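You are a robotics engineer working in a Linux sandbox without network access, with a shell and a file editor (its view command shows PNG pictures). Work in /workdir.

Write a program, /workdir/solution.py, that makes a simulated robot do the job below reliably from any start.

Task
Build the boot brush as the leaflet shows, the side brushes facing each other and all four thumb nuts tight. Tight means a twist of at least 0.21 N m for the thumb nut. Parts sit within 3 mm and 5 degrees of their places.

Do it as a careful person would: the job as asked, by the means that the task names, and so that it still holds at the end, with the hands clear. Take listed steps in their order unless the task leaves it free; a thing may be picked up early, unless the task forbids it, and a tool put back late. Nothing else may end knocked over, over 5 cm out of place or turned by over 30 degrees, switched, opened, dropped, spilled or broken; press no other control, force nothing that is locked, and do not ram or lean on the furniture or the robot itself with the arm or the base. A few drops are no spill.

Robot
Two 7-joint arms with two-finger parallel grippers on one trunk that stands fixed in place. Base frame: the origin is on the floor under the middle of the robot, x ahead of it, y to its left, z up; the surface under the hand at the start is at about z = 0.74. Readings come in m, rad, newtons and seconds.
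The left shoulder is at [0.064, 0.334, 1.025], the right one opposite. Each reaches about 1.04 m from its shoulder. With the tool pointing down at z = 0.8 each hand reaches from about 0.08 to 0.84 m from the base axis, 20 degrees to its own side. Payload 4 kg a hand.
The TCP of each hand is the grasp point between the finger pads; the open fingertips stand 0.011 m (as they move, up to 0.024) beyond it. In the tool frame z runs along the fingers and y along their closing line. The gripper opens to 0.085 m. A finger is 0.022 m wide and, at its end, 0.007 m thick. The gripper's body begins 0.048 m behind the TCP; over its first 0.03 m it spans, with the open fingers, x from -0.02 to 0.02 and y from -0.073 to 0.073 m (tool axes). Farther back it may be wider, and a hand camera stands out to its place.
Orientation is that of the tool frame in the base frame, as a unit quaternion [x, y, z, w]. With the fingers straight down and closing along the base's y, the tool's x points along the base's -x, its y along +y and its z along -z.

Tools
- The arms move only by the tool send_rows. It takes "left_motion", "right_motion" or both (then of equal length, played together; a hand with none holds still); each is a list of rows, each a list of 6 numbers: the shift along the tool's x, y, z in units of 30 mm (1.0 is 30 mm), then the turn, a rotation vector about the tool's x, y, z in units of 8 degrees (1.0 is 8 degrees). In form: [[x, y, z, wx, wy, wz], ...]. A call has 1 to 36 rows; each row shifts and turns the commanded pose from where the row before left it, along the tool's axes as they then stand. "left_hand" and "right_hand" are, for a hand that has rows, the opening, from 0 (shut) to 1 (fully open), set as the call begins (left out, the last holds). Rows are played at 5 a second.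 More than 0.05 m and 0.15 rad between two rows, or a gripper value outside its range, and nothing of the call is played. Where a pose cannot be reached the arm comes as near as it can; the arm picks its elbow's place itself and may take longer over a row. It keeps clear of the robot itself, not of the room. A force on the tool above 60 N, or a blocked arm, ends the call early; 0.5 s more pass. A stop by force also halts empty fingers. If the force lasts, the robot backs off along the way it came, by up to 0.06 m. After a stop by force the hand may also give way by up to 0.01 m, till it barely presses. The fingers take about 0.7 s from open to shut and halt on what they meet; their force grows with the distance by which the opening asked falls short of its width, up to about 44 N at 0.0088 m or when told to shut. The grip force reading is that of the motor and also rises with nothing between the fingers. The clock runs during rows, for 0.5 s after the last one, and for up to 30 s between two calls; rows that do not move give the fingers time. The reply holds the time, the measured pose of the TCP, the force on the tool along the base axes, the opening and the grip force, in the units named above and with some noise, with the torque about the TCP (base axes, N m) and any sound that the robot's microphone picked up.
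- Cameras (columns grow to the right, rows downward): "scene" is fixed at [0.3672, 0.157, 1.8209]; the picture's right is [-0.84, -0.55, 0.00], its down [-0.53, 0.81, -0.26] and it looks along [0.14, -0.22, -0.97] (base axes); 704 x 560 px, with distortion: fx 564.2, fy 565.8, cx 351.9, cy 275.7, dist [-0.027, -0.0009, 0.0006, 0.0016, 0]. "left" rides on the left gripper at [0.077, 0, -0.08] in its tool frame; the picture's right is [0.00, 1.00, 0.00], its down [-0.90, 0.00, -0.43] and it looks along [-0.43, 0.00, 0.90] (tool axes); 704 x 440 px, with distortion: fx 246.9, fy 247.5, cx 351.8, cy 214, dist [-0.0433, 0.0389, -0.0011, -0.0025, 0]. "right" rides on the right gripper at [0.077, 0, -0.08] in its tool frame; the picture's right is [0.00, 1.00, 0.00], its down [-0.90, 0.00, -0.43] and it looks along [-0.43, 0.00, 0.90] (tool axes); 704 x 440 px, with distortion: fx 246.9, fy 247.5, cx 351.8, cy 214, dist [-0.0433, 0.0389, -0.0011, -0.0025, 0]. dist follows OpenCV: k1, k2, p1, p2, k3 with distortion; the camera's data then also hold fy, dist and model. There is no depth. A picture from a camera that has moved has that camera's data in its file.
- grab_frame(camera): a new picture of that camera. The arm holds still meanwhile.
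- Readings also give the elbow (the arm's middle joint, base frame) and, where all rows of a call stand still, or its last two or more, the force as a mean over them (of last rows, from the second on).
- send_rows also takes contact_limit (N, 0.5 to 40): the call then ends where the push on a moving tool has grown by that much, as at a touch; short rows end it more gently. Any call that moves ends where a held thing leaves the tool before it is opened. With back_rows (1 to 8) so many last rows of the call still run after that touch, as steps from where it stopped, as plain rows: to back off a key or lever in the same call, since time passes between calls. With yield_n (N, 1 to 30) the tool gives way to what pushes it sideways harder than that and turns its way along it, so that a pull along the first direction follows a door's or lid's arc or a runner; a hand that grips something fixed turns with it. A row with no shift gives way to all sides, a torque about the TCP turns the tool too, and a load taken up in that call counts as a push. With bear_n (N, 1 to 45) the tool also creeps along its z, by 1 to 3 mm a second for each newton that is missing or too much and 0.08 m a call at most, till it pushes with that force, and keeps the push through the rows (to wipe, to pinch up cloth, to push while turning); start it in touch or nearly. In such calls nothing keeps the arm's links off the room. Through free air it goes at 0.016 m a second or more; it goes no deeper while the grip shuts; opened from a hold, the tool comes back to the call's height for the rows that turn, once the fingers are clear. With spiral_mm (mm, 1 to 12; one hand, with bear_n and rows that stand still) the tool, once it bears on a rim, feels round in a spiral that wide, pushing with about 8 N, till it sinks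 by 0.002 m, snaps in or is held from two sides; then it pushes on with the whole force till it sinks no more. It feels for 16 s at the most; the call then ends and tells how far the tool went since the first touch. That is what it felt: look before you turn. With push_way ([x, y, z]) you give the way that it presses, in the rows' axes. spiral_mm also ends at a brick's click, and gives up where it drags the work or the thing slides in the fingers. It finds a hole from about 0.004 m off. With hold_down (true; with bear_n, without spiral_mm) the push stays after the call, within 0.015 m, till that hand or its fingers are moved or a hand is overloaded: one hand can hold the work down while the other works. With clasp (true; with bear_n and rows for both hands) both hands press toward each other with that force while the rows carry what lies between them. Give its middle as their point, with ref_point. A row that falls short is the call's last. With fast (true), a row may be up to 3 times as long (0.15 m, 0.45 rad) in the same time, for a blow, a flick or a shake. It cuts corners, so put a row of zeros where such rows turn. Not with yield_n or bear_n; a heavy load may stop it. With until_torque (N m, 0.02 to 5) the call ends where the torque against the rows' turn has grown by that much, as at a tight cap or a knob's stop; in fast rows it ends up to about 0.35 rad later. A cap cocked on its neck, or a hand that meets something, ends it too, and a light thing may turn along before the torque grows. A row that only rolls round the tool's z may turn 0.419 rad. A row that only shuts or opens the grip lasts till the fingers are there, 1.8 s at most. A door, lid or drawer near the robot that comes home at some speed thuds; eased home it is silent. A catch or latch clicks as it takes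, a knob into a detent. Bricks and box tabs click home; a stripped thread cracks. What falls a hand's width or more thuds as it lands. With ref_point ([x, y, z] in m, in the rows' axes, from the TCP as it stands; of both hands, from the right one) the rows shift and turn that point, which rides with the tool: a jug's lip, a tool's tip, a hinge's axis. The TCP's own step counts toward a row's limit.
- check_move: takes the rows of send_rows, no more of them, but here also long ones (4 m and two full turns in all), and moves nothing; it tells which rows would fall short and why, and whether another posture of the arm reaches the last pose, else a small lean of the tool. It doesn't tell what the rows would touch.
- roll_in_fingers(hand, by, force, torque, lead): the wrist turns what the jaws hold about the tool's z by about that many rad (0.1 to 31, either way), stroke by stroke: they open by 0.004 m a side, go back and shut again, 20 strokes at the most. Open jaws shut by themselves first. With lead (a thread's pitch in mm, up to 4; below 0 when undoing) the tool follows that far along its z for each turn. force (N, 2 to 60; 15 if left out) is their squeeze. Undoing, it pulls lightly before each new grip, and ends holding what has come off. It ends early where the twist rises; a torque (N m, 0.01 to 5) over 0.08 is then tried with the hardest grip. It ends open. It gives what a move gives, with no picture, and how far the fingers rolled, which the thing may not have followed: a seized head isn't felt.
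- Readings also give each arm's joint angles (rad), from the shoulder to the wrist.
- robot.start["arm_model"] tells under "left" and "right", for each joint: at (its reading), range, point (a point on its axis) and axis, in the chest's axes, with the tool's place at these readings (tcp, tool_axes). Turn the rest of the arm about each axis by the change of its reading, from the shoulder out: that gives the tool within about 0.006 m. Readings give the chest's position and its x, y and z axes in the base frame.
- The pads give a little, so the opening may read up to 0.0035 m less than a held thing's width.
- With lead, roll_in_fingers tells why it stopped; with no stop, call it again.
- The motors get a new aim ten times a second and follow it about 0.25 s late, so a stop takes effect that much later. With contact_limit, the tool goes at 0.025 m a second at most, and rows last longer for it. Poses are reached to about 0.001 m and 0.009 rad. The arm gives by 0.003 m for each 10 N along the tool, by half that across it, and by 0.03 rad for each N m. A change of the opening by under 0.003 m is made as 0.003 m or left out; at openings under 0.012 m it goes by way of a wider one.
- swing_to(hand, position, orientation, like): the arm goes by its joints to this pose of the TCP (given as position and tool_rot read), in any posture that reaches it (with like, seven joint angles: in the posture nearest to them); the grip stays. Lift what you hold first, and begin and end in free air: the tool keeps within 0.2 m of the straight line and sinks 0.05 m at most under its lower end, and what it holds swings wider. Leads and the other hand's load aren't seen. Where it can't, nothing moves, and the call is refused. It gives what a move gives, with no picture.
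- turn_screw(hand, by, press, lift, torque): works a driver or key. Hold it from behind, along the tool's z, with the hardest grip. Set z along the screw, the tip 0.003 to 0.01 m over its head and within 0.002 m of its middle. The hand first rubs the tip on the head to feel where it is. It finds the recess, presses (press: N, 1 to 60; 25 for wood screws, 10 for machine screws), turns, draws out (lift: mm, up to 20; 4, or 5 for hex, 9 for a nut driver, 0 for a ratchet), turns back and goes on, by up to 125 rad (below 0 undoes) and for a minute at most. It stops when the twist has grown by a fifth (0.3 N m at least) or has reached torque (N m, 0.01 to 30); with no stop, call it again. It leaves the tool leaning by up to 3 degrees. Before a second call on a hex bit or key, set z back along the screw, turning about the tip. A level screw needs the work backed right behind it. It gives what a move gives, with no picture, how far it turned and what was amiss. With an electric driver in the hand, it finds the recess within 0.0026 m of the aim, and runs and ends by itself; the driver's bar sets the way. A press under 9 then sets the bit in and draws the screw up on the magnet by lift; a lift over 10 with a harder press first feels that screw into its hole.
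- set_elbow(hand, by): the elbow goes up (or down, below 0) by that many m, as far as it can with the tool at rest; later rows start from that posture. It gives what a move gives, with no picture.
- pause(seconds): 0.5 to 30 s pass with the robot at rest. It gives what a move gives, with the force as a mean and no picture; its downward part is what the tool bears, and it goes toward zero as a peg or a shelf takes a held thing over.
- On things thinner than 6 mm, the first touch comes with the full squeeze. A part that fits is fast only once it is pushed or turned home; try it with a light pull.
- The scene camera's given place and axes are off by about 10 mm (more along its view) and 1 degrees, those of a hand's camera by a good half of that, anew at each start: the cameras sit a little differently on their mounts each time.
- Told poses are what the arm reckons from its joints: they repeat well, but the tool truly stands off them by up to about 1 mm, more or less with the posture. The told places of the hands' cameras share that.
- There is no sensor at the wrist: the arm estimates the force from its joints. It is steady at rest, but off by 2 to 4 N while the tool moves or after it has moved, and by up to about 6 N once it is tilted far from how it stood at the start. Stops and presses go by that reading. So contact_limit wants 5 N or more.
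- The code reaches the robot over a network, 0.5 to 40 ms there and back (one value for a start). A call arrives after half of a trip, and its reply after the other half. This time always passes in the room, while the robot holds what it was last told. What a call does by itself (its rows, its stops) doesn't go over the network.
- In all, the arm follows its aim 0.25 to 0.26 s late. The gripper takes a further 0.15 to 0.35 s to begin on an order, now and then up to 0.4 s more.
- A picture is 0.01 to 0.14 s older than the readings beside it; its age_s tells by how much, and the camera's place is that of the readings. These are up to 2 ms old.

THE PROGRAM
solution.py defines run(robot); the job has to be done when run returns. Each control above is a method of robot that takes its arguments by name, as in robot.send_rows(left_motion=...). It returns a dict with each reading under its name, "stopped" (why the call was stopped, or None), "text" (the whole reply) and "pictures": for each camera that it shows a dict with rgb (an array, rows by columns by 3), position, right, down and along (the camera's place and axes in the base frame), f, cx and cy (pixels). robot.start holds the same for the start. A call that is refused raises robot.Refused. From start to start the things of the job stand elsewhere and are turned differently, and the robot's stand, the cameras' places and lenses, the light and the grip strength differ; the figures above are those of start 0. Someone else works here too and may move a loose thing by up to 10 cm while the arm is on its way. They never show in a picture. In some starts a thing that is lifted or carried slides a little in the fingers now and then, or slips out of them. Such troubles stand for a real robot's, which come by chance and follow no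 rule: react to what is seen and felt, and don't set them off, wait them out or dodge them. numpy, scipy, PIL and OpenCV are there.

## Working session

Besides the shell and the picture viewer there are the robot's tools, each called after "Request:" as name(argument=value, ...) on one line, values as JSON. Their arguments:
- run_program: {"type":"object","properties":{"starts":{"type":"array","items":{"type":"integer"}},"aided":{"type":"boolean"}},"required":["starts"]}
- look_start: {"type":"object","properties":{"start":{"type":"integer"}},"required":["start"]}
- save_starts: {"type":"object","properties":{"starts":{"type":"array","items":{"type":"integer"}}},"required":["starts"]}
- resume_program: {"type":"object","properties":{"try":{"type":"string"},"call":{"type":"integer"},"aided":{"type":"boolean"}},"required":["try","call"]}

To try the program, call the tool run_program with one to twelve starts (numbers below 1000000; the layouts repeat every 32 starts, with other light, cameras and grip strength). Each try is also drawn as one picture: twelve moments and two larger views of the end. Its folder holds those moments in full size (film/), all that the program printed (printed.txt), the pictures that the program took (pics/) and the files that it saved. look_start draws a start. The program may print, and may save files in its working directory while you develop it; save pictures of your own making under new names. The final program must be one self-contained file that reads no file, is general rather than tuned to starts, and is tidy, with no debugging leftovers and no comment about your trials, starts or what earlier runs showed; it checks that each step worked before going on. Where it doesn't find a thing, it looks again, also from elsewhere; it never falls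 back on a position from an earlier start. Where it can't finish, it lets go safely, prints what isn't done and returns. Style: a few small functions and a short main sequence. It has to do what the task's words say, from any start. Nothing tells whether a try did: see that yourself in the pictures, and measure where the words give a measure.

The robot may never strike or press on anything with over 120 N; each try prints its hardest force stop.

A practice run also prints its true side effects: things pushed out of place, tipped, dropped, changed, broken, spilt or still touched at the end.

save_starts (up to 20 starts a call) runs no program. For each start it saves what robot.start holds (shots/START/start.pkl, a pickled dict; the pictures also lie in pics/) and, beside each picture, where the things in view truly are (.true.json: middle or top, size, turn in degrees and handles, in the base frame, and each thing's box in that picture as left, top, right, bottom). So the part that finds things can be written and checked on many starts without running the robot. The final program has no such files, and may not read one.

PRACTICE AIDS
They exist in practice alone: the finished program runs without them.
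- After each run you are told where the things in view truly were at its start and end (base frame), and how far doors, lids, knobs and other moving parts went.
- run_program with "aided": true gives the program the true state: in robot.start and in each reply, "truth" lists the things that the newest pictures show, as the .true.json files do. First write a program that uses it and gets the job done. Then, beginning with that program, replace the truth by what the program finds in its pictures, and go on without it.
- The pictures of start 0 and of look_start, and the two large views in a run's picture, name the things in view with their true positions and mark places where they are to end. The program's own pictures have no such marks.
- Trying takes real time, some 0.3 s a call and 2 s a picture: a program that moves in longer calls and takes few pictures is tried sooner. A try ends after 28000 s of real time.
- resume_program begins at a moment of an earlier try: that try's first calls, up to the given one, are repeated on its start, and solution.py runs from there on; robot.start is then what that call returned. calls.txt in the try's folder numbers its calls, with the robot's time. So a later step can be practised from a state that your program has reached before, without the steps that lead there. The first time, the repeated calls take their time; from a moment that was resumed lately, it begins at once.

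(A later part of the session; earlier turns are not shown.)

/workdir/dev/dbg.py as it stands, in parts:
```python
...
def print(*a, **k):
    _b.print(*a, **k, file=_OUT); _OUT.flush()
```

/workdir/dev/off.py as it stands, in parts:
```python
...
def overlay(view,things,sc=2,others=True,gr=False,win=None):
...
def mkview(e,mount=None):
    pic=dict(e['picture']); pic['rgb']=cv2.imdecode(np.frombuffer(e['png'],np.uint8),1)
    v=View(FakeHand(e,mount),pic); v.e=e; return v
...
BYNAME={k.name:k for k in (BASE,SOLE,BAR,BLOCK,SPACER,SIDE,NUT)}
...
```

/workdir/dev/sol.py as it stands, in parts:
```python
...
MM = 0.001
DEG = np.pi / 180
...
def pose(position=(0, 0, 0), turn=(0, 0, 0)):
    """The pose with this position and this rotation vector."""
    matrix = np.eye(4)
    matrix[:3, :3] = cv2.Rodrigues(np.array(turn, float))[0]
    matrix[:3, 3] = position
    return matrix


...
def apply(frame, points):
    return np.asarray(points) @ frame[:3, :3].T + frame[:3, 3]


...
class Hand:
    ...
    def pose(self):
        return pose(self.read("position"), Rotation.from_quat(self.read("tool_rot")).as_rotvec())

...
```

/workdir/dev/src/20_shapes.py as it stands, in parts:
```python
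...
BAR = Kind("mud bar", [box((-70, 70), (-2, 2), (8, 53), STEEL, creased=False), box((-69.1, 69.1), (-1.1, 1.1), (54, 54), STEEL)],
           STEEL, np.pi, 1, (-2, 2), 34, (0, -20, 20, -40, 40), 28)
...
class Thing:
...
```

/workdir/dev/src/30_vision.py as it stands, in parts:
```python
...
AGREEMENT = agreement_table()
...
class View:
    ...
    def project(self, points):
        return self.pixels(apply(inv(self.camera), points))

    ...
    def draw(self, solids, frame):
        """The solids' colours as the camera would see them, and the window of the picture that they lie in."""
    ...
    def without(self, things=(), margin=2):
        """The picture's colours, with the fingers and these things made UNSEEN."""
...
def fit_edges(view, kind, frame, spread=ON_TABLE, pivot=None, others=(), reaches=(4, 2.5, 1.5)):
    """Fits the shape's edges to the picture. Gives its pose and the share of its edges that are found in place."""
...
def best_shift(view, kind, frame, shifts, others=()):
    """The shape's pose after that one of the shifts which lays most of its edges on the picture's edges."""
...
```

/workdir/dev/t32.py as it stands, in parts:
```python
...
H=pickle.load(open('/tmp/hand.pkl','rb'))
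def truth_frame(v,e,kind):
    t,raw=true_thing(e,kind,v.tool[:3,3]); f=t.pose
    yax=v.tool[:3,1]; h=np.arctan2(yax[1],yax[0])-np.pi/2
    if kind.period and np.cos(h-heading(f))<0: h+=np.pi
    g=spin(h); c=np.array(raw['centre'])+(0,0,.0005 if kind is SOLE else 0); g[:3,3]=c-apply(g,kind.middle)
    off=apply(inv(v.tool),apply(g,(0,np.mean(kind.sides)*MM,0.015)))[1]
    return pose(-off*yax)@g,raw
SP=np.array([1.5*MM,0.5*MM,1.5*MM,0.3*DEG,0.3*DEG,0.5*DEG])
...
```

```bash
cd /workdir/dev; cat > t33.py <<'EOF'
from t32 import *
LAT=np.array([0,0.7*MM,0,0.3*DEG,0,0.7*DEG])
def run1(v,kind,f):
    f,_=fit_edges(v,kind,f,LAT,v.tool,reaches=(3,2))
    shifts=[v.tool[:3,:3]@(x*MM,0,z*MM) for x,z in product(np.arange(-9,9.1,.6),repeat=2)]
    f=best_shift(v,kind,f,shifts)
    return fit_edges(v,kind,f,SP,v.tool,reaches=(2,1.5))
def one(i):
    d,k,nm,e,first=H[i]; kind=BYNAME[nm]; v=mkview(e); g,raw=truth_frame(v,e,kind)
    if raw['tilt']>1: return None
    rng=np.random.default_rng(i); out=[]
    for j in range(2):
        p=rng.uniform(-6,6,3)*MM*(1,0,1); f=pose(v.tool[:3,:3]@p)@g; t0=time.time()
        f,ed=run1(v,kind,f)
        out.append([*((apply(f,kind.middle)-apply(g,kind.middle))@v.tool[:3,:3]*1000)[[0,2]],ed])
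    im=None
    if kind is BAR:
        px=v.project(apply(g,np.array([[70,0,54],[-70,0,54]])*MM)); im=np.vstack([overlay(v,[Thing(kind,f)],sc=6,win=(p,(80,170))) for p in px[px[:,1].argsort()]])
    return nm,d[-3:],k,np.array(out),time.time()-t0,im
if __name__=='__main__':
    R=[r for r in Pool(2).map(one,[i for i in range(len(H)) if H[i][2] in sys.argv[1:]]) if r]
    for nm in sys.argv[1:]:
        A=np.array([r[3] for r in R if r[0]==nm]); print(nm,len(A),'median',np.round(np.median(A,(0,1)),2),'p90 abs',np.round(np.percentile(abs(A),90,(0,1)),2),'min edges',A[...,2].min().round(2),'t',round(np.mean([r[4] for r in R if r[0]==nm]),2))
        for r in R:
            if r[0]==nm and (abs(r[3][:,:2]).max()>3 or nm=='mud bar'): print('   ',r[1],r[2],np.round(r[3],1).tolist())
    ims=[r[5] for r in R if r[5] is not None]
    if ims: cv2.imwrite('/tmp/a.png',np.hstack(ims)[...,::-1])
EOF
OMP_NUM_THREADS=1 OPENBLAS_NUM_THREADS=1 python3 t33.py 'mud bar' 'sole brush'
```

```text
mud bar 11 median [-1.2   0.61  0.76] p90 abs [8.09 4.85 0.84] min edges 0.56 t 0.54
    203 41 [[1.3, 3.6, 0.7], [-1.1, 5.1, 0.7]]
    204 35 [[-0.7, 1.3, 0.8], [-0.7, 0.8, 0.8]]
    205 37 [[-12.0, -3.1, 0.8], [-2.4, 0.9, 0.7]]
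    206 36 [[-0.9, 0.4, 0.7], [-6.4, 3.5, 0.6]]
    206 37 [[1.9, -1.6, 0.6], [-3.2, -2.6, 0.6]]
    207 32 [[-0.7, -7.3, 0.8], [-0.9, -4.9, 0.8]]
    207 33 [[-5.7, 1.2, 0.7], [-3.4, -3.1, 0.7]]
    211 32 [[10.1, -2.4, 0.8], [-8.3, 4.2, 0.7]]
    211 33 [[-1.4, 2.8, 0.8], [-1.5, 2.5, 0.8]]
    211 34 [[-1.3, -0.4, 0.8], [-1.5, 3.0, 0.8]]
    211 35 [[0.7, -1.1, 0.9], [0.7, -1.3, 0.9]]
sole brush 44 median [-0.33  1.17  0.86] p90 abs [1.37 4.4  0.93] min edges 0.59 t 0.25
    203 18 [[-1.1, 3.6, 0.9], [-0.3, -3.0, 0.8]]
    203 19 [[-0.3, 3.1, 0.8], [-0.2, 1.6, 0.9]]
    203 21 [[-0.3, 3.2, 0.9], [-0.2, 2.3, 0.9]]
    203 37 [[-0.2, 2.5, 0.8], [-9.9, 1.0, 0.6]]
    204 20 [[-0.0, 1.3, 1.0], [-0.4, 3.9, 0.9]]
    204 21 [[-0.6, -0.8, 1.0], [-1.3, 3.3, 1.0]]
    204 24 [[0.1, 0.2, 0.9], [-1.8, 10.2, 0.7]]
    204 31 [[-1.0, -6.6, 0.8], [-0.5, 2.8, 0.9]]
    205 29 [[-0.6, -0.9, 0.9], [0.3, -5.4, 0.7]]
    206 19 [[1.1, -2.1, 0.7], [1.5, -3.2, 0.6]]
    206 25 [[0.4, -2.5, 0.7], [-2.0, 4.4, 0.6]]
    206 32 [[1.2, -5.7, 0.7], [0.2, -0.8, 0.6]]
    206 33 [[1.4, -4.5, 0.7], [0.3, 0.6, 0.9]]
    207 20 [[-0.0, 4.6, 0.9], [0.2, 2.6, 0.8]]
    207 28 [[-0.1, 2.8, 0.9], [-0.1, 3.1, 0.9]]
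    208 21 [[1.0, -5.4, 0.6], [-0.5, 1.3, 0.8]]
    210 18 [[-0.9, 7.7, 0.7], [-0.9, 7.7, 0.6]]
    211 19 [[-1.9, 1.6, 1.0], [-0.4, -4.2, 0.8]]
```

```bash
cd /workdir/dev; cat > t34.py <<'EOF'
from t32 import *
def colour_shift(v,kind,f):
    colours=v.without(margin=0)
    def score(s):
        d,w=v.draw(kind.solids,pose(s)@f); return AGREEMENT[d,colours[w]].sum()
    best=np.zeros(3)
    for step,n in ((1.5,6),(0.5,3)):
        best=max((best+v.tool[:3,:3]@(x*step*MM,0,z*step*MM) for x,z in product(range(-n,n+1),repeat=2)),key=score)
    return pose(best)@f
def run1(v,kind,f):
    f=colour_shift(v,kind,f)
    if MODE==0: return f,1
    return fit_edges(v,kind,f,SP,v.tool,reaches=(3,2,1.5))
def one(i):
    d,k,nm,e,first=H[i]; kind=BYNAME[nm]; v=mkview(e); g,raw=truth_frame(v,e,kind)
    if raw['tilt']>1: return None
    rng=np.random.default_rng(i); out=[]
    for j in range(2):
        p=rng.uniform(-6,6,3)*MM*(1,0,1); f=pose(v.tool[:3,:3]@p)@g; t0=time.time()
        f,ed=run1(v,kind,f)
        out.append([*((apply(f,kind.middle)-apply(g,kind.middle))@v.tool[:3,:3]*1000)[[0,2]],ed])
    return nm,d[-3:],k,np.array(out),time.time()-t0
if __name__=='__main__':
  for MODE in (0,1):
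    R=[r for r in Pool(2).map(one,[i for i in range(len(H)) if H[i][2] in sys.argv[1:]]) if r]
    for nm in sys.argv[1:]:
        A=np.array([r[3] for r in R if r[0]==nm]); print(nm,len(A),'median',np.round(np.median(A,(0,1)),2),'p90 dev',np.round(np.percentile(abs(A-np.median(A,(0,1))),90,(0,1)),2),'max',np.round(abs(A).max((0,1)),1),'min edges',A[...,2].min().round(2),'t',round(np.mean([r[4] for r in R if r[0]==nm]),2))
EOF
OMP_NUM_THREADS=1 OPENBLAS_NUM_THREADS=1 python3 t34.py 'sole brush' spacer 'side brush' 'thumb nut'
```

```text
sole brush 44 median [-0.46  2.88  1.  ] p90 dev [2.15 9.93 0.  ] max [ 3.  14.1  1. ] min edges 1.0 t 0.06
spacer 32 median [-0.21  0.42  1.  ] p90 dev [2.67 2.94 0.  ] max [3.9 4.  1. ] min edges 1.0 t 0.03
side brush 16 median [-0.45 -1.38  1.  ] p90 dev [1.02 4.06 0.  ] max [ 1.7 11.6  1. ] min edges 1.0 t 0.09
thumb nut 23 median [ 6.6 -6.9  1. ] p90 dev [6.74 7.46 0.  ] max [14.6 14.8  1. ] min edges 1.0 t 0.03
sole brush 44 median [-0.21  1.85  0.83] p90 dev [1.79 8.01 0.21] max [ 2.9 14.6  1. ] min edges 0.38 t 0.07
spacer 32 median [-0.57  1.1   0.81] p90 dev [1.56 1.88 0.08] max [2.7 2.9 0.9] min edges 0.71 t 0.04
side brush 16 median [-0.54  0.37  0.97] p90 dev [0.74 7.45 0.19] max [ 1.5 13.   1. ] min edges 0.59 t 0.1
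thumb nut 23 median [ 4.91 -5.13  0.48] p90 dev [9.9  9.27 0.36] max [15.8 15.9  0.9] min edges 0.2 t 0.04
```

```bash
cd /workdir/dev; cat > t35.py <<'EOF'
from t32 import *
ims=[]
for name,keys in (('spacer',[('211',64),('211',122),('204',52),('206',None),('207',None)]),('thumb nut',[('204',None),('206',None),('207',None),('211',None),('204',136)])):
    for s,kk in keys:
        d,k,nm,e,first=[h for h in H if h[2]==name and h[0].endswith(s) and kk in (None,h[1])][0]
        v=mkview(e); kind=BYNAME[nm]; g,raw=truth_frame(v,e,kind); f,ed=fit_edges(v,kind,g,SP*(2,1,2,1,1,1),v.tool)
        c=v.project(apply(g,kind.middle)[None])[0]
        ims.append(np.vstack([overlay(v,t,sc=5,win=(c,(180,230))) for t in ([],[Thing(kind,f)])]))
cv2.imwrite('/tmp/a.png',np.vstack([np.hstack(ims[:5]),np.hstack(ims[5:])])[...,::-1])
EOF
python3 t35.py
```

```text
(no output)
```

```bash
cd /workdir; ls dev dev/src; wc -l dev/src/*.py; cat dev/build.sh; cat dev/src/10_geometry.py dev/src/20_shapes.py
```

```text
dev:
build.sh
corr0R.npy
dbg.py
e1.py
e2.py
e3.py
e4.py
e5.py
ex.py
explib.py
geo.py
mkset.py
mont.py
off.py
short.py
sol.py
src
t1.py
t10.py
t11.py
t12.py
t13.py
t14.py
t15.py
t16.py
t17.py
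t18.py
t19.py
t1b.py
t2.py
t20.py
t21.py
t22.py
t23.py
t24.py
t25.py
t26.py
t27.py
t28.py
t29.py
t3.py
t30.py
t31.py
t32.py
t33.py
t34.py
t35.py
t4.py
t5.py
t6.py
t7.py
t8.py
t9.py
trace.py
truth.py

dev/src:
10_geometry.py
20_shapes.py
30_vision.py
40_arm.py
50_plan.py
60_bench.py
70_job.py
   83 dev/src/10_geometry.py
  165 dev/src/20_shapes.py
  329 dev/src/30_vision.py
  158 dev/src/40_arm.py
  110 dev/src/50_plan.py
  140 dev/src/60_bench.py
  234 dev/src/70_job.py
 1219 total
#!/bin/bash
# usage: build.sh [extra files appended]
cd /workdir; cat dev/src/[0-9]*.py > dev/sol.py; cat dev/sol.py "$@" > solution.py; python3 -c "import ast;ast.parse(open('solution.py').read())"
"""Builds the boot brush as its leaflet shows: sole brushes, mud bar, spacers, side brushes, thumb nuts.

Things are found by fitting their shapes to the hand cameras' pictures, after each camera has been
calibrated on the base plate. Poses are 4 x 4 matrices in metres; shapes are written in millimetres.
"""
from dataclasses import dataclass, replace
from functools import lru_cache
from itertools import product

import cv2
import numpy as np
from scipy.spatial.transform import Rotation

MM = 0.001
DEG = np.pi / 180
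TABLE = 0.74
inv = np.linalg.inv
norm = np.linalg.norm


class Setback(Exception):
    """A step did not work; it may be tried again after a new look."""


# ---------------------------------------------------------------- geometry

def pose(position=(0, 0, 0), turn=(0, 0, 0)):
    """The pose with this position and this rotation vector."""
    matrix = np.eye(4)
    matrix[:3, :3] = cv2.Rodrigues(np.array(turn, float))[0]
    matrix[:3, 3] = position
    return matrix


def spin(angle):
    return pose(turn=(0, 0, angle))


def raised(frame, height):
    return pose((0, 0, height)) @ frame


def turn_of(frame):
    return Rotation.from_matrix(frame[:3, :3]).as_rotvec()


def heading(frame):
    return np.arctan2(frame[1, 0], frame[0, 0])


def slant(frame):
    """How far the frame's z axis stands off the upward direction."""
    return np.arccos(np.clip(frame[2, 2], -1, 1))


def levelled(frame, z):
    return pose((*frame[:2, 3], z)) @ spin(heading(frame))


def is_near(frame, other, distance, angle):
    return norm(frame[:3, 3] - other[:3, 3]) < distance and norm(turn_of(inv(frame) @ other)) < angle


def wrap(angle):
    return (angle + np.pi) % (2 * np.pi) - np.pi


def apply(frame, points):
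    return np.asarray(points) @ frame[:3, :3].T + frame[:3, 3]


def unit(vectors):
    return vectors / np.maximum(norm(vectors, axis=-1, keepdims=True), 1e-12)


def nudged(frame, step, pivot):
    """The frame after a shift and a turn (six numbers) along the axes of the pivot."""
    return pivot @ pose(step[:3], step[3:]) @ inv(pivot) @ frame


DOWN = pose(turn=(0, np.pi, 0))


# ---------------------------------------------------------------- shapes

UNSEEN, BLUE, GREEN, WOOD, RUST, BLACK, WHITE, BRASS, STEEL, HOLE = range(10)


class Solid:
    """A convex upright prism of one colour. A HOLE is only the mouth of a bore."""

    def __init__(self, outline, low, high, colour, sharp=True, creased=True):
        outline = np.asarray(outline, float)
        self.colour = colour
        bottom, top = (np.c_[outline, np.full(len(outline), z)] * MM for z in (low, high))
        self.corners = np.r_[bottom, top]
        up = np.array([0, 0, 1.0])
        sides = unit(np.cross(np.roll(top, -1, 0) - top, up))
        self.normals = np.r_[sides, [up, -up]]
        self.offsets = np.r_[(sides * top).sum(1), high * MM, -low * MM]
        self.edges = []
        for k in range(len(outline) if sharp else 0):
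            following = (k + 1) % len(outline)
            self.add_edge(top[k], top[following], sides[k], up, creased)
            if high > low:
                self.add_edge(bottom[k], bottom[following], sides[k], -up, crease=False)
                self.add_edge(bottom[k], top[k], sides[k], sides[k - 1], crease=False)

    def add_edge(self, start, end, face, other_face, crease):
        """Samples an edge: point, direction, both faces' normals, colour, whether it shows as a crease."""
        length = norm(end - start)
        count = int(np.clip(length / (2.5 * MM), 1, 4 + length / (5 * MM)))
        for share in (np.arange(count) + 0.5) / count:
            self.edges.append(np.r_[start + share * (end - start), (end - start) / length,
                                    face, other_face, self.colour, crease])

    def hides(self, points, eye):
        """Which of the points this solid hides from the eye."""
        depth = self.offsets - 0.2 * MM - points @ self.normals.T
        rate = (eye - points) @ self.normals.T
        crossing = depth / np.where(abs(rate) < 1e-12, 1e-12, rate)
        enter = np.where(rate < 0, crossing, 0).max(1)
        leave = np.where(rate >= 0, crossing, 1).min(1)
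        return np.maximum(enter, 0) < np.minimum(leave, 1)


def box(xs, ys, zs, colour=BLACK, sharp=True, creased=True):
    (x0, x1), (y0, y1) = sorted(xs), sorted(ys)
    return Solid([(x0, y0), (x1, y0), (x1, y1), (x0, y1)], *zs, colour, sharp, creased)


def rod(x, y, diameter, zs, colour, sharp=True):
    angles = np.linspace(0, 2 * np.pi, 12 if diameter < 12 else 32, endpoint=False)
    radius = diameter / 2 / np.cos(angles[1] / 2)
    return Solid(np.c_[x + radius * np.cos(angles), y + radius * np.sin(angles)], *zs, colour, sharp)


def bore(x, y, diameter, z):
    return rod(x, y, diameter, (z, z), HOLE)


@dataclass(eq=False)
class Kind:
    """A kind of thing. Its frame lies under its middle, x along its length; the fingers close along y."""
    name: str
    solids: list
    colour: int                 # the colour that gives it away
    period: float               # it looks the same after this turn about z; 0 if it is round
    count: int = 1
    sides: tuple = (0, 0)       # y of the faces that the fingers take
    tip_height: float = 0       # of the fingertips over its underside
    grip_offsets: tuple = (0,)  # where along x it may be taken
    entry: float = 0            # how far it slides down its pins, posts or slots
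    rolls: tuple = (0,)         # the turns about x, in degrees, at which it rests on the table

    def __post_init__(self):
        self.edges = np.array([edge for solid in self.solids for edge in solid.edges])
        self.corners = np.concatenate([solid.corners for solid in self.solids])
        self.middle = (self.corners.min(0) + self.corners.max(0)) / 2
        self.size = np.ptp(self.corners, axis=0)
        self.width = (self.sides[1] - self.sides[0]) * MM

    def resting(self, middle, angle, roll):
        """The pose in which it rests on the table, with its middle at this place and with this heading."""
        frame = spin(angle) @ pose(turn=(roll * DEG, 0, 0))
        frame[:3, 3] = *(middle[:2] - apply(frame, self.middle)[:2]), TABLE - apply(frame, self.corners)[:, 2].min()
        return frame


PLATE = 13.7
PINS = list(product((-62, 0, 62), (-36, 36)))
POSTS = list(product((-66.9, 53.1), (-100, 100)))
SLOT = -114

BASE = Kind("base", [box((-129.4, 92.7), (-124.5, 124.5), (0, 12.5), GREEN)]
            + [rod(x, y, 6.4, (22.8, 23.8), WHITE) for x, y in PINS]
            + [rod(x, y, 7.5, (PLATE, 88.5), GREEN) for x, y in POSTS]
            + [rod(x, y, 7.5, (88.5, 96.7), WHITE) for x, y in POSTS]
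            + [rod(x, y, 6, (96.7, 101), WHITE) for x, y in POSTS]
            + [box((SLOT - 8.3, SLOT + 8.3), (58.1 * s, 77.6 * s), (PLATE, 41.3), GREEN) for s in (-1, 1)],
            GREEN, 2 * np.pi)
SOLE = Kind("sole brush", [box((-55, 55), (-18, 18), (0, 15), WOOD, creased=False)]
            + [box((-51, 51), (y - 2.9, y + 2.9), (15, 39), BLACK, sharp=False) for y in (-13.2, -4.4, 4.4, 13.2)],
            BLACK, np.pi, 3, (-18, 18), 3, (0, -15, 15), 10)
BAR = Kind("mud bar", [box((-70, 70), (-2, 2), (8, 53), STEEL, creased=False), box((-69.1, 69.1), (-1.1, 1.1), (54, 54), STEEL)],
           STEEL, np.pi, 1, (-2, 2), 34, (0, -20, 20, -40, 40), 28)
BLOCK = Kind("bar block", [box((-40, 40), (-28, 28), (0, 8), WOOD), box((-40, 40), (-12, 12), (8, 26), WOOD)], WOOD, np.pi)
RACK = replace(BAR, solids=BLOCK.solids + BAR.solids, colour=WOOD)      # the mud bar as it stands in its block
SPACER = Kind("spacer", [rod(0, 0, 22, (0, 35), WHITE), bore(0, 0, 8.7, 35)], WHITE, 0, 4, (-11, 11), 22, (0,), 87.3)
SIDE = Kind("side brush", [box((-85, 85), (-13, 13), (0, 40), WOOD),
                           box((-78, 78), (13, 42), (3, 37), RUST, sharp=False),
                           bore(-60, 0, 9.2, 40), bore(60, 0, 9.2, 40)],
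            RUST, 2 * np.pi, 2, (-13, 42), 18, (0, -20, 20), 52.3, (0, -6))
NUT = Kind("thumb nut", [rod(0, 0, 29, (5.4, 16.5), BRASS), rod(0, 0, 16, (0, 5.4), BRASS, sharp=False), bore(0, 0, 8.6, 16.5)],
           BRASS, 0, 4, (-15, 15), 4, (0,), 12.3)


SEATS = ([(SOLE, pose((x * MM, 0, PLATE * MM)) @ spin(np.pi / 2)) for x in (0, -62, 62)]
         + [(BAR, pose((SLOT * MM, 0, (PLATE - 8) * MM)) @ spin(np.pi / 2))]
         + [(SPACER, pose(np.multiply((x, y, PLATE), MM))) for x, y in POSTS]
         + [(SIDE, pose(np.multiply((-6.9, y, PLATE + 35), MM)) @ spin(turn)) for y, turn in ((-100, 0), (100, np.pi))]
         + [(NUT, pose(np.multiply((x, y, PLATE + 75), MM))) for x, y in POSTS])


def fingertip(width):
    """How far the fingertips stand beyond the TCP at this opening."""
    return np.sqrt((57.1 * MM) ** 2 - (width / 2 - 4.9 * MM) ** 2) - 31.8 * MM


def fingers(width):
    """The fingers and their links at this opening, as boxes in the tool frame."""
    half, tip = width / 2 / MM, fingertip(width) / MM
    solids = [box((-20, 20), (-half - 33, half + 33), (-78, -48), sharp=False)]
    for s in (-1, 1):
        solids += [box((-11, 11), (s * half, s * (half + 7.5)), (tip - 7, tip), sharp=False),
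                   box((-11, 11), (s * half, s * (half + 13.5)), (tip - 38, tip - 7), sharp=False),
                   box((-18, 18), (s * half * 0.7, s * (half + 31)), (-48, tip - 39), sharp=False)]
    return solids


HAND_BODY = [box((-20, 20), (-72, 72), (-95, -62), sharp=False), rod(0, 0, 84, (-310, -98), BLACK, sharp=False),
             box((40, 100), (-18, 18), (-120, -80), sharp=False), box((-58, -30), (-18, 18), (-120, -82), sharp=False),
             box((35, 86), (-47, 47), (-172, -134), sharp=False)]


@lru_cache
def hand_points(width):
    """Points all over the hand at this opening, in the tool frame."""
    points = []
    for solid in fingers(width) + HAND_BODY:
        low, high = solid.corners.min(0), solid.corners.max(0)
        axes = [np.linspace(a, b, int((b - a) / (9 * MM)) + 2) for a, b in zip(low, high)]
        lattice = np.stack(np.meshgrid(*axes), -1).reshape(-1, 3)
        depth = (solid.offsets - lattice @ solid.normals.T).min(1)
        points.append(lattice[abs(depth) < 3 * MM])
    return np.concatenate(points)


@dataclass(eq=False)
class Thing:
    kind: Kind
    pose: np.ndarray

    @property
    def middle(self):
        return apply(self.pose, self.kind.middle)
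```

```bash
cd /workdir; cat dev/src/30_vision.py
```

```text
# ---------------------------------------------------------------- vision

CAMERA = pose((0.077, 0, -0.08), (0, -25.5 * DEG, 0)) @ spin(np.pi / 2)
ON_TABLE = np.array([10 * MM, 10 * MM, 0, 0, 0, 10 * DEG])
STEPS = np.diag([6 * MM] * 3 + [8 * DEG] * 3)


def agreement_table():
    """How well each seen colour (column) speaks for a shape's colour (row)."""
    table = np.full((HOLE + 1, HOLE + 1), -1.0)
    np.fill_diagonal(table, 1)
    for drawn, seen, value in [(BLACK, WOOD, 0.5), (BLACK, WHITE, 0), (BLACK, BLUE, -0.4), (BLACK, RUST, 0),
                               (RUST, WOOD, 0.2), (RUST, BLACK, 0.5), (RUST, BLUE, -0.4), (RUST, WHITE, 0),
                               (WOOD, WHITE, 0.2), (WOOD, RUST, 0), (WOOD, BLACK, -0.3), (WOOD, BRASS, -0.3),
                               (GREEN, BLACK, 0.3), (GREEN, WHITE, 0), (BRASS, BLACK, 0), (BRASS, WOOD, 0.6), (BRASS, WHITE, 0.4), (BRASS, GREEN, 0),
                               (BRASS, RUST, 0), (WHITE, WOOD, -0.3), (STEEL, WHITE, 1), (STEEL, BLUE, -0.2)]:
        table[drawn, seen] = value
    table[HOLE] = 0.5
    table[HOLE, [BLUE, GREEN]] = 0
    table[:, UNSEEN] = table[UNSEEN] = 0
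    return table


AGREEMENT = agreement_table()


def colours_of(rgb):
    """Names each pixel's colour. The blue table is the reference for light and colour cast; beyond it, all is UNSEEN."""
    logs = np.log(cv2.GaussianBlur(rgb.astype(np.float32), (0, 0), 0.7) + 8)
    red, green, blue = logs.transpose(2, 0, 1)
    tones = np.dstack([red - blue, green - (red + blue) / 2, logs.mean(2)])
    lit = tones[tones[..., 2] > np.percentile(tones[..., 2], 45)]
    table = np.median(lit[lit[:, 0] < np.percentile(lit[:, 0], 4) + 0.1], axis=0)
    warm, greenish, light = (tones - table).transpose(2, 0, 1)
    rules = [((light < -1.35) & (warm < 1), BLACK),
             ((warm > 0.4) & (greenish > 0.06 + 0.08 * warm) & (warm + light / 4 > 0.4), BRASS),
             ((warm < 0.5) & (greenish > 0.05) & (light < 0), GREEN),
             (warm < 0.15, BLUE), ((light < -0.95) & (warm < 0.9), BLACK),
             (warm + 2 * np.maximum(greenish, 0) < 0.48, WHITE), (warm < 1, WOOD)]
    colours = np.select(*zip(*rules), RUST).astype(np.uint8)
    return colours * outline_of(cv2.erode(np.isin(colours, (BLUE, GREEN)).astype(np.uint8), np.ones((9, 9))), 9)


def outline_of(mask, pen=1):
    """The mask's convex hull, filled."""
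    hull = np.zeros(mask.shape, np.uint8)
    if mask.any():
        cv2.fillConvexPoly(hull, cv2.convexHull(cv2.findNonZero(mask.astype(np.uint8))), 1)
    return cv2.dilate(hull, np.ones((pen, pen)))


class View:
    """A hand camera's picture, with the tool's pose as it was taken."""

    def __init__(self, hand, picture):
        self.hand, self.rgb = hand, picture["rgb"].astype(np.float32)
        self.focal = np.array([picture["f"], picture["fy"]])
        self.centre = np.array([picture["cx"], picture["cy"]])
        self.lens = np.array(picture["dist"], float)
        axes = Rotation.from_matrix(np.c_[picture["right"], picture["down"], picture["along"]])
        self.tool = pose(hand.pose[:3, 3], axes.as_rotvec()) @ pose(turn=-turn_of(CAMERA))
        self.colours = colours_of(picture["rgb"])
        self.fingers = fingers(hand.width)

    @property
    def camera(self):
        return self.tool @ self.hand.mount

    @property
    def load(self):
        return carried(self.tool, [self.hand.load] if self.hand.load else [])

    def distort(self, flat):
        k1, k2, p1, p2, k3 = self.lens
        x, y = flat.T
        r = np.minimum(x * x + y * y, 2.5)
        gain = 1 + r * (k1 + r * (k2 + r * k3))
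        return np.c_[x * gain + 2 * p1 * x * y + p2 * (r + 2 * x * x), y * gain + 2 * p2 * x * y + p1 * (r + 2 * y * y)]

    def pixels(self, local):
        """The pixels of points that are given in the camera's frame."""
        flat = np.clip(local[:, :2] / np.maximum(local[:, 2:], 5 * MM), -8, 8)
        return self.distort(flat) * self.focal + self.centre

    def project(self, points):
        return self.pixels(apply(inv(self.camera), points))

    def on_level(self, pixels, z):
        """Where the rays of these pixels meet the height z."""
        seen = (np.asarray(pixels, float) - self.centre) / self.focal
        flat = seen.copy()
        for _ in range(15):
            flat += 0.7 * (seen - self.distort(flat))
        rays = np.c_[flat, np.ones(len(flat))] @ self.camera[:3, :3].T
        eye = self.camera[:3, 3]
        return eye + rays * ((z - eye[2]) / np.minimum(rays[:, 2:], -0.05))

    def draw(self, solids, frame):
        """The solids' colours as the camera would see them, and the window of the picture that they lie in."""
        local = apply(inv(self.camera) @ frame, np.concatenate([solid.corners for solid in solids]))
        pixels, ranges = self.pixels(local), norm(local, axis=1)
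        limits = self.colours.shape[::-1]
        low = np.clip(pixels.min(0) - 6, 0, np.subtract(limits, 1)).astype(int)
        high = np.clip(pixels.max(0) + 7, low + 1, limits).astype(int)
        drawing = np.zeros((high - low)[::-1], np.uint8)
        ends = np.cumsum([len(solid.corners) for solid in solids])
        spans = [(slice(end - len(solid.corners), end), solid.colour) for end, solid in zip(ends, solids)]
        for span, colour in sorted(spans, key=lambda item: -ranges[item[0]].max()):
            cv2.fillConvexPoly(drawing, cv2.convexHull(((pixels[span] - low) * 16).astype(np.int32)), colour, shift=4)
        return drawing, (slice(low[1], high[1]), slice(low[0], high[0]))

    def without(self, things=(), margin=2):
        """The picture's colours, with the fingers and these things made UNSEEN."""
        cover = np.zeros_like(self.colours)
        for solids, frame in [(self.fingers, self.tool)] + [(thing.kind.solids, thing.pose) for thing in things]:
            drawing, window = self.draw(solids, frame)
            cover[window] |= drawing
        return np.where(cv2.dilate(cover, np.ones((2 * margin + 1,) * 2, np.uint8)) > 0, UNSEEN, self.colours)


def match_colours(view, colours, kind, frame, steps, pivot, rounds=4):
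    """Moves the shape, by ever smaller multiples of the steps, to where its colours agree best with the picture."""
    def score(trial):
        drawing, window = view.draw(kind.solids, trial)
        return AGREEMENT[drawing, colours[window]].sum() * norm(apply(trial, kind.middle) - view.camera[:3, 3]) ** 1.5

    best, offset = score(frame), np.zeros(6)
    for scale in 0.5 ** np.arange(rounds):
        for _ in range(6):
            before = best
            for step, sign in product(steps, (scale, -scale)):
                value = score(nudged(frame, offset + sign * step, pivot))
                if value > best:
                    best, offset = value, offset + sign * step
            if best == before:
                break
    return nudged(frame, offset, pivot), best


def likeness(view, colours, kind, frame):
    """The shape's agreement with the picture (up to 1), the share of it that is seen, and the share of ground round it."""
    drawing, window = view.draw(kind.solids, frame)
    seen = colours[window]
    inside = (drawing > 0) & (seen != UNSEEN)
    near, far = (cv2.dilate(drawing, np.ones((size, size), np.uint8)) > 0 for size in (5, 11))
    ring = seen[far & ~near & (seen != UNSEEN)]
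    whole = cv2.contourArea(cv2.convexHull(view.project(apply(frame, kind.corners)).astype(np.float32)))
    return (AGREEMENT[drawing, seen].sum() / max(inside.sum(), 1), inside.sum() / max(whole, 1),
            np.isin(ring, (BLUE, GREEN)).sum() / max(len(ring), 1))


def edges_in_sight(view, kind, frame, others):
    """The samples of the shape's edges that show in the picture, their pixels and their outward directions there."""
    eye = apply(inv(frame), view.camera[:3, 3])
    edges = kind.edges
    facing = [((eye - edges[:, :3]) * edges[:, k:k + 3]).sum(1) > 0 for k in (6, 9)]
    shows = (facing[0] != facing[1]) | (facing[0] & (edges[:, 13] > 0))
    edges = edges[np.where(edges[:, 12] == HOLE, facing[1], shows)]
    for solids, place in [(kind.solids, frame), (view.fingers, view.tool)] + [(o.kind.solids, o.pose) for o in others]:
        into = inv(place) @ frame
        for solid in solids:
            if solid.colour != HOLE and len(edges):
                edges = edges[~solid.hides(apply(into, edges[:, :3]), apply(into, eye))]
    pixels = view.project(apply(frame, edges[:, :3]))
    along = unit(view.project(apply(frame, edges[:, :3] + 0.2 * MM * edges[:, 3:6])) - pixels)
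    inside = ((pixels > 8) & (pixels < np.subtract(view.colours.shape[::-1], 9))).all(1)
    return edges[inside], pixels[inside], (along[:, ::-1] * (1, -1))[inside]


def seek_edges(view, pixels, normals, reach):
    """How far off, along its normal, the picture's edge lies from each pixel, and how clear that edge is."""
    offsets = np.arange(-reach - 2, reach + 2.01, 0.25)
    profile = 0
    for aside in (-0.8, 0, 0.8):
        spots = (pixels + aside * normals[:, ::-1] * (1, -1))[:, None] + offsets[:, None] * normals[:, None]
        profile = profile + cv2.remap(view.rgb, spots.astype(np.float32), None, cv2.INTER_CUBIC) / 3
    slope, offsets = norm(profile[:, 4:] - profile[:, :-4], axis=2), offsets[2:-2]
    peaks = (slope >= np.roll(slope, 1, 1)) & (slope >= np.roll(slope, -1, 1)) & (abs(offsets) <= reach)
    merit = np.where(peaks, np.sqrt(slope) * np.exp(-0.7 * (offsets / reach) ** 2), 0)
    best = merit.argmax(1)
    strength = np.where(merit.max(1) > 0, slope[np.arange(len(best)), best], 0)
    weights = np.maximum(slope - 0.7 * strength[:, None], 0) * (abs(offsets - offsets[best, None]) <= 1.25)
    return weights @ offsets / np.maximum(weights.sum(1), 1e-9), np.clip((strength - 3) / 12, 0, 1)


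def edge_pairs(view, kind, frame, others, reach):
    """Points on the shape's edges, the pixels where they are found, the normals there, and weights."""
    edges, pixels, normals = edges_in_sight(view, kind, frame, others)
    offsets, weights = seek_edges(view, pixels, normals, reach) if len(edges) else (np.zeros(0), np.zeros(0))
    return edges[:, :3], pixels + offsets[:, None] * normals, normals, weights


def solve(misses, weights, guess, spread, tolerance):
    """Robust least squares over the pixel misses; the spread says how far each unknown may be from zero."""
    free = np.flatnonzero(spread)
    for _ in range(4):
        miss = misses(guess)
        slopes = np.array([(misses(guess + 1e-5 * np.eye(len(guess))[k]) - miss) / 1e-5 for k in free])
        trust = weights / (1 + (miss / tolerance) ** 2) ** 2
        prior = 1 / spread[free] ** 2
        guess = guess.copy()
        guess[free] -= np.linalg.solve((slopes * trust) @ slopes.T + np.diag(prior),
                                       (slopes * trust) @ miss + prior * guess[free])
    return guess


def fit_edges(view, kind, frame, spread=ON_TABLE, pivot=None, others=(), reaches=(4, 2.5, 1.5)):
    """Fits the shape's edges to the picture. Gives its pose and the share of its edges that are found in place."""
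    pivot = pose(frame[:3, 3]) if pivot is None else pivot
    step, to_camera = np.zeros(6), inv(view.camera)
    for reach in reaches:
        points, found, normals, weights = edge_pairs(view, kind, nudged(frame, step, pivot), others, reach)
        if len(points) < 8:
            return frame, 0.0

        def misses(trial):
            return ((view.pixels(apply(to_camera @ nudged(frame, trial, pivot), points)) - found) * normals).sum(1)

        step = solve(misses, weights, step, spread, 0.6 * reach)
    return nudged(frame, step, pivot), np.mean((abs(misses(step)) < 0.8) & (weights > 0.2))


def best_shift(view, kind, frame, shifts, others=()):
    """The shape's pose after that one of the shifts which lays most of its edges on the picture's edges."""
    edges, _, normals = edges_in_sight(view, kind, frame, others)

    def cover(shift):
        local = apply(inv(view.camera) @ pose(shift) @ frame, edges[:, :3])
        offsets, clarity = seek_edges(view, view.pixels(local), normals, 1.5)
        return ((clarity * np.exp(-offsets ** 2) - 0.4) / local[:, 2]).sum()

    return pose(max(shifts, key=cover)) @ frame if len(edges) else frame


def table_steps(kind):
    return STEPS[[0, 1, 5] if kind.period else [0, 1]]


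def blobs(view, colours, kind, z):
    """The middles, at height z, of the patches that may be of this kind: by its own colour first, then by like ones."""
    metres = (view.camera[2, 3] - z) / view.focal[0]
    gap = np.ones((1 + 2 * int(3 * MM / metres),) * 2, np.uint8)
    found = []
    for least in (1, 0.4):
        mask = cv2.morphologyEx((AGREEMENT[kind.colour, colours] >= least).astype(np.uint8), cv2.MORPH_CLOSE, gap)
        for outline in cv2.findContours(cv2.morphologyEx(mask, cv2.MORPH_OPEN, gap), cv2.RETR_EXTERNAL, cv2.CHAIN_APPROX_SIMPLE)[0]:
            moments = cv2.moments(view.on_level(outline[:, 0], z)[:, None, :2].astype(np.float32))
            if 0.2 < moments["m00"] / np.prod(kind.size[:2]) < 12:
                middle = np.array([moments["m10"], moments["m01"]]) / moments["m00"]
                if all(norm(middle - other) > 8 * MM for other in found):
                    found.append(middle)
    return found


def match_any(view, colours, kind, frames):
    """The best match of the shape's colours, starting from each of these poses on the table."""
    def matched(frame, rounds):
        return match_colours(view, colours, kind, frame, table_steps(kind), pose(apply(frame, kind.middle)), rounds)

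    best = sorted((matched(frame, 1) for frame in frames), key=lambda trial: -trial[1])[:2]
    return max((matched(frame, 4) for frame, _ in best), key=lambda trial: trial[1])[0]


def all_headings(kind):
    return np.arange(0, kind.period or 0.1, 20 * DEG)


@dataclass
class Sighting:
    pose: np.ndarray
    edges: float    # the share of its edges that are found in place
    colour: float
    seen: float
    ground: float

    @property
    def sure(self):
        return min(self.edges, self.seen) > 0.5 and self.colour > 0.3 and self.edges + self.colour + self.ground > 2.05


def sight(view, kind, middle, headings, others):
    """The best fit of a thing that rests on the table near this place."""
    colours, sightings = view.without(others), []
    for roll in kind.rolls:
        frame = match_any(view, colours, kind, [kind.resting(middle, angle, roll) for angle in headings])
        frame, edges = fit_edges(view, kind, frame, others=others)
        sightings.append(Sighting(frame, edges, *likeness(view, colours, kind, frame)))
    return max(sightings, key=lambda sighting: sighting.edges + sighting.colour)


def carried(frame, things):
    """The things, whose poses are given in this frame, in the robot's frame."""
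    return [Thing(thing.kind, frame @ thing.pose) for thing in things]


def find_base(view, fitted=()):
    """The base plate's pose in one picture, or None. Its pins and posts tell which way round it lies."""
    colours = view.without(margin=12)
    loose = np.array([10 * MM, 10 * MM, 6 * MM, 0.7 * DEG, 0.7 * DEG, 5 * DEG])
    for middle in blobs(view, colours, BASE, TABLE + PLATE * MM):
        rough = match_any(view, colours, BASE, [BASE.resting(middle, angle, 0) for angle in all_headings(BASE)])
        pivot = pose(apply(rough, BASE.middle))
        fits = []
        for angle, steps in product(np.arange(4) * np.pi / 2, (STEPS[[0, 1, 5]], STEPS[[0, 1, 2, 5]])):
            frame = match_colours(view, colours, BASE, pivot @ spin(angle) @ inv(pivot) @ rough, steps, pivot)[0]
            fits.append(fit_edges(view, BASE, frame, loose, others=carried(frame, fitted), reaches=(6, 4, 2.5, 1.5)))
        frame, edges = max(fits, key=lambda fit: fit[1])
        if edges > 0.65:
            return frame
    return None


def fit_mount(views, bases):
    """The camera's true place on the hand, the base's pose and the miss in pixels, from a first fit in each view."""
    base = levelled(bases[0], TABLE)
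    spread = np.r_[[8 * MM] * 3, [0.7 * DEG] * 3, 30 * MM, 30 * MM, 0, 0, 0, 5 * DEG]
    step, told = np.zeros(12), views[0].hand.mount

    def misses(trial):
        mount, frame = told @ pose(trial[:3], trial[3:6]), base @ pose(trial[6:9], trial[9:])
        return np.concatenate([((view.pixels(apply(inv(view.tool @ mount) @ frame, points)) - found) * normals).sum(1)
                               for view, (points, found, normals, _) in zip(views, pairs)])

    pairs = [edge_pairs(view, BASE, frame, (), 1.5) for view, frame in zip(views, bases)]
    for tolerance in (30, 5, 1.5, 1):
        step = solve(misses, np.concatenate([pair[3] for pair in pairs]), step, spread, tolerance)
    return told @ pose(step[:3], step[3:6]), base @ pose(step[6:9], step[9:]), np.median(abs(misses(step)))
```

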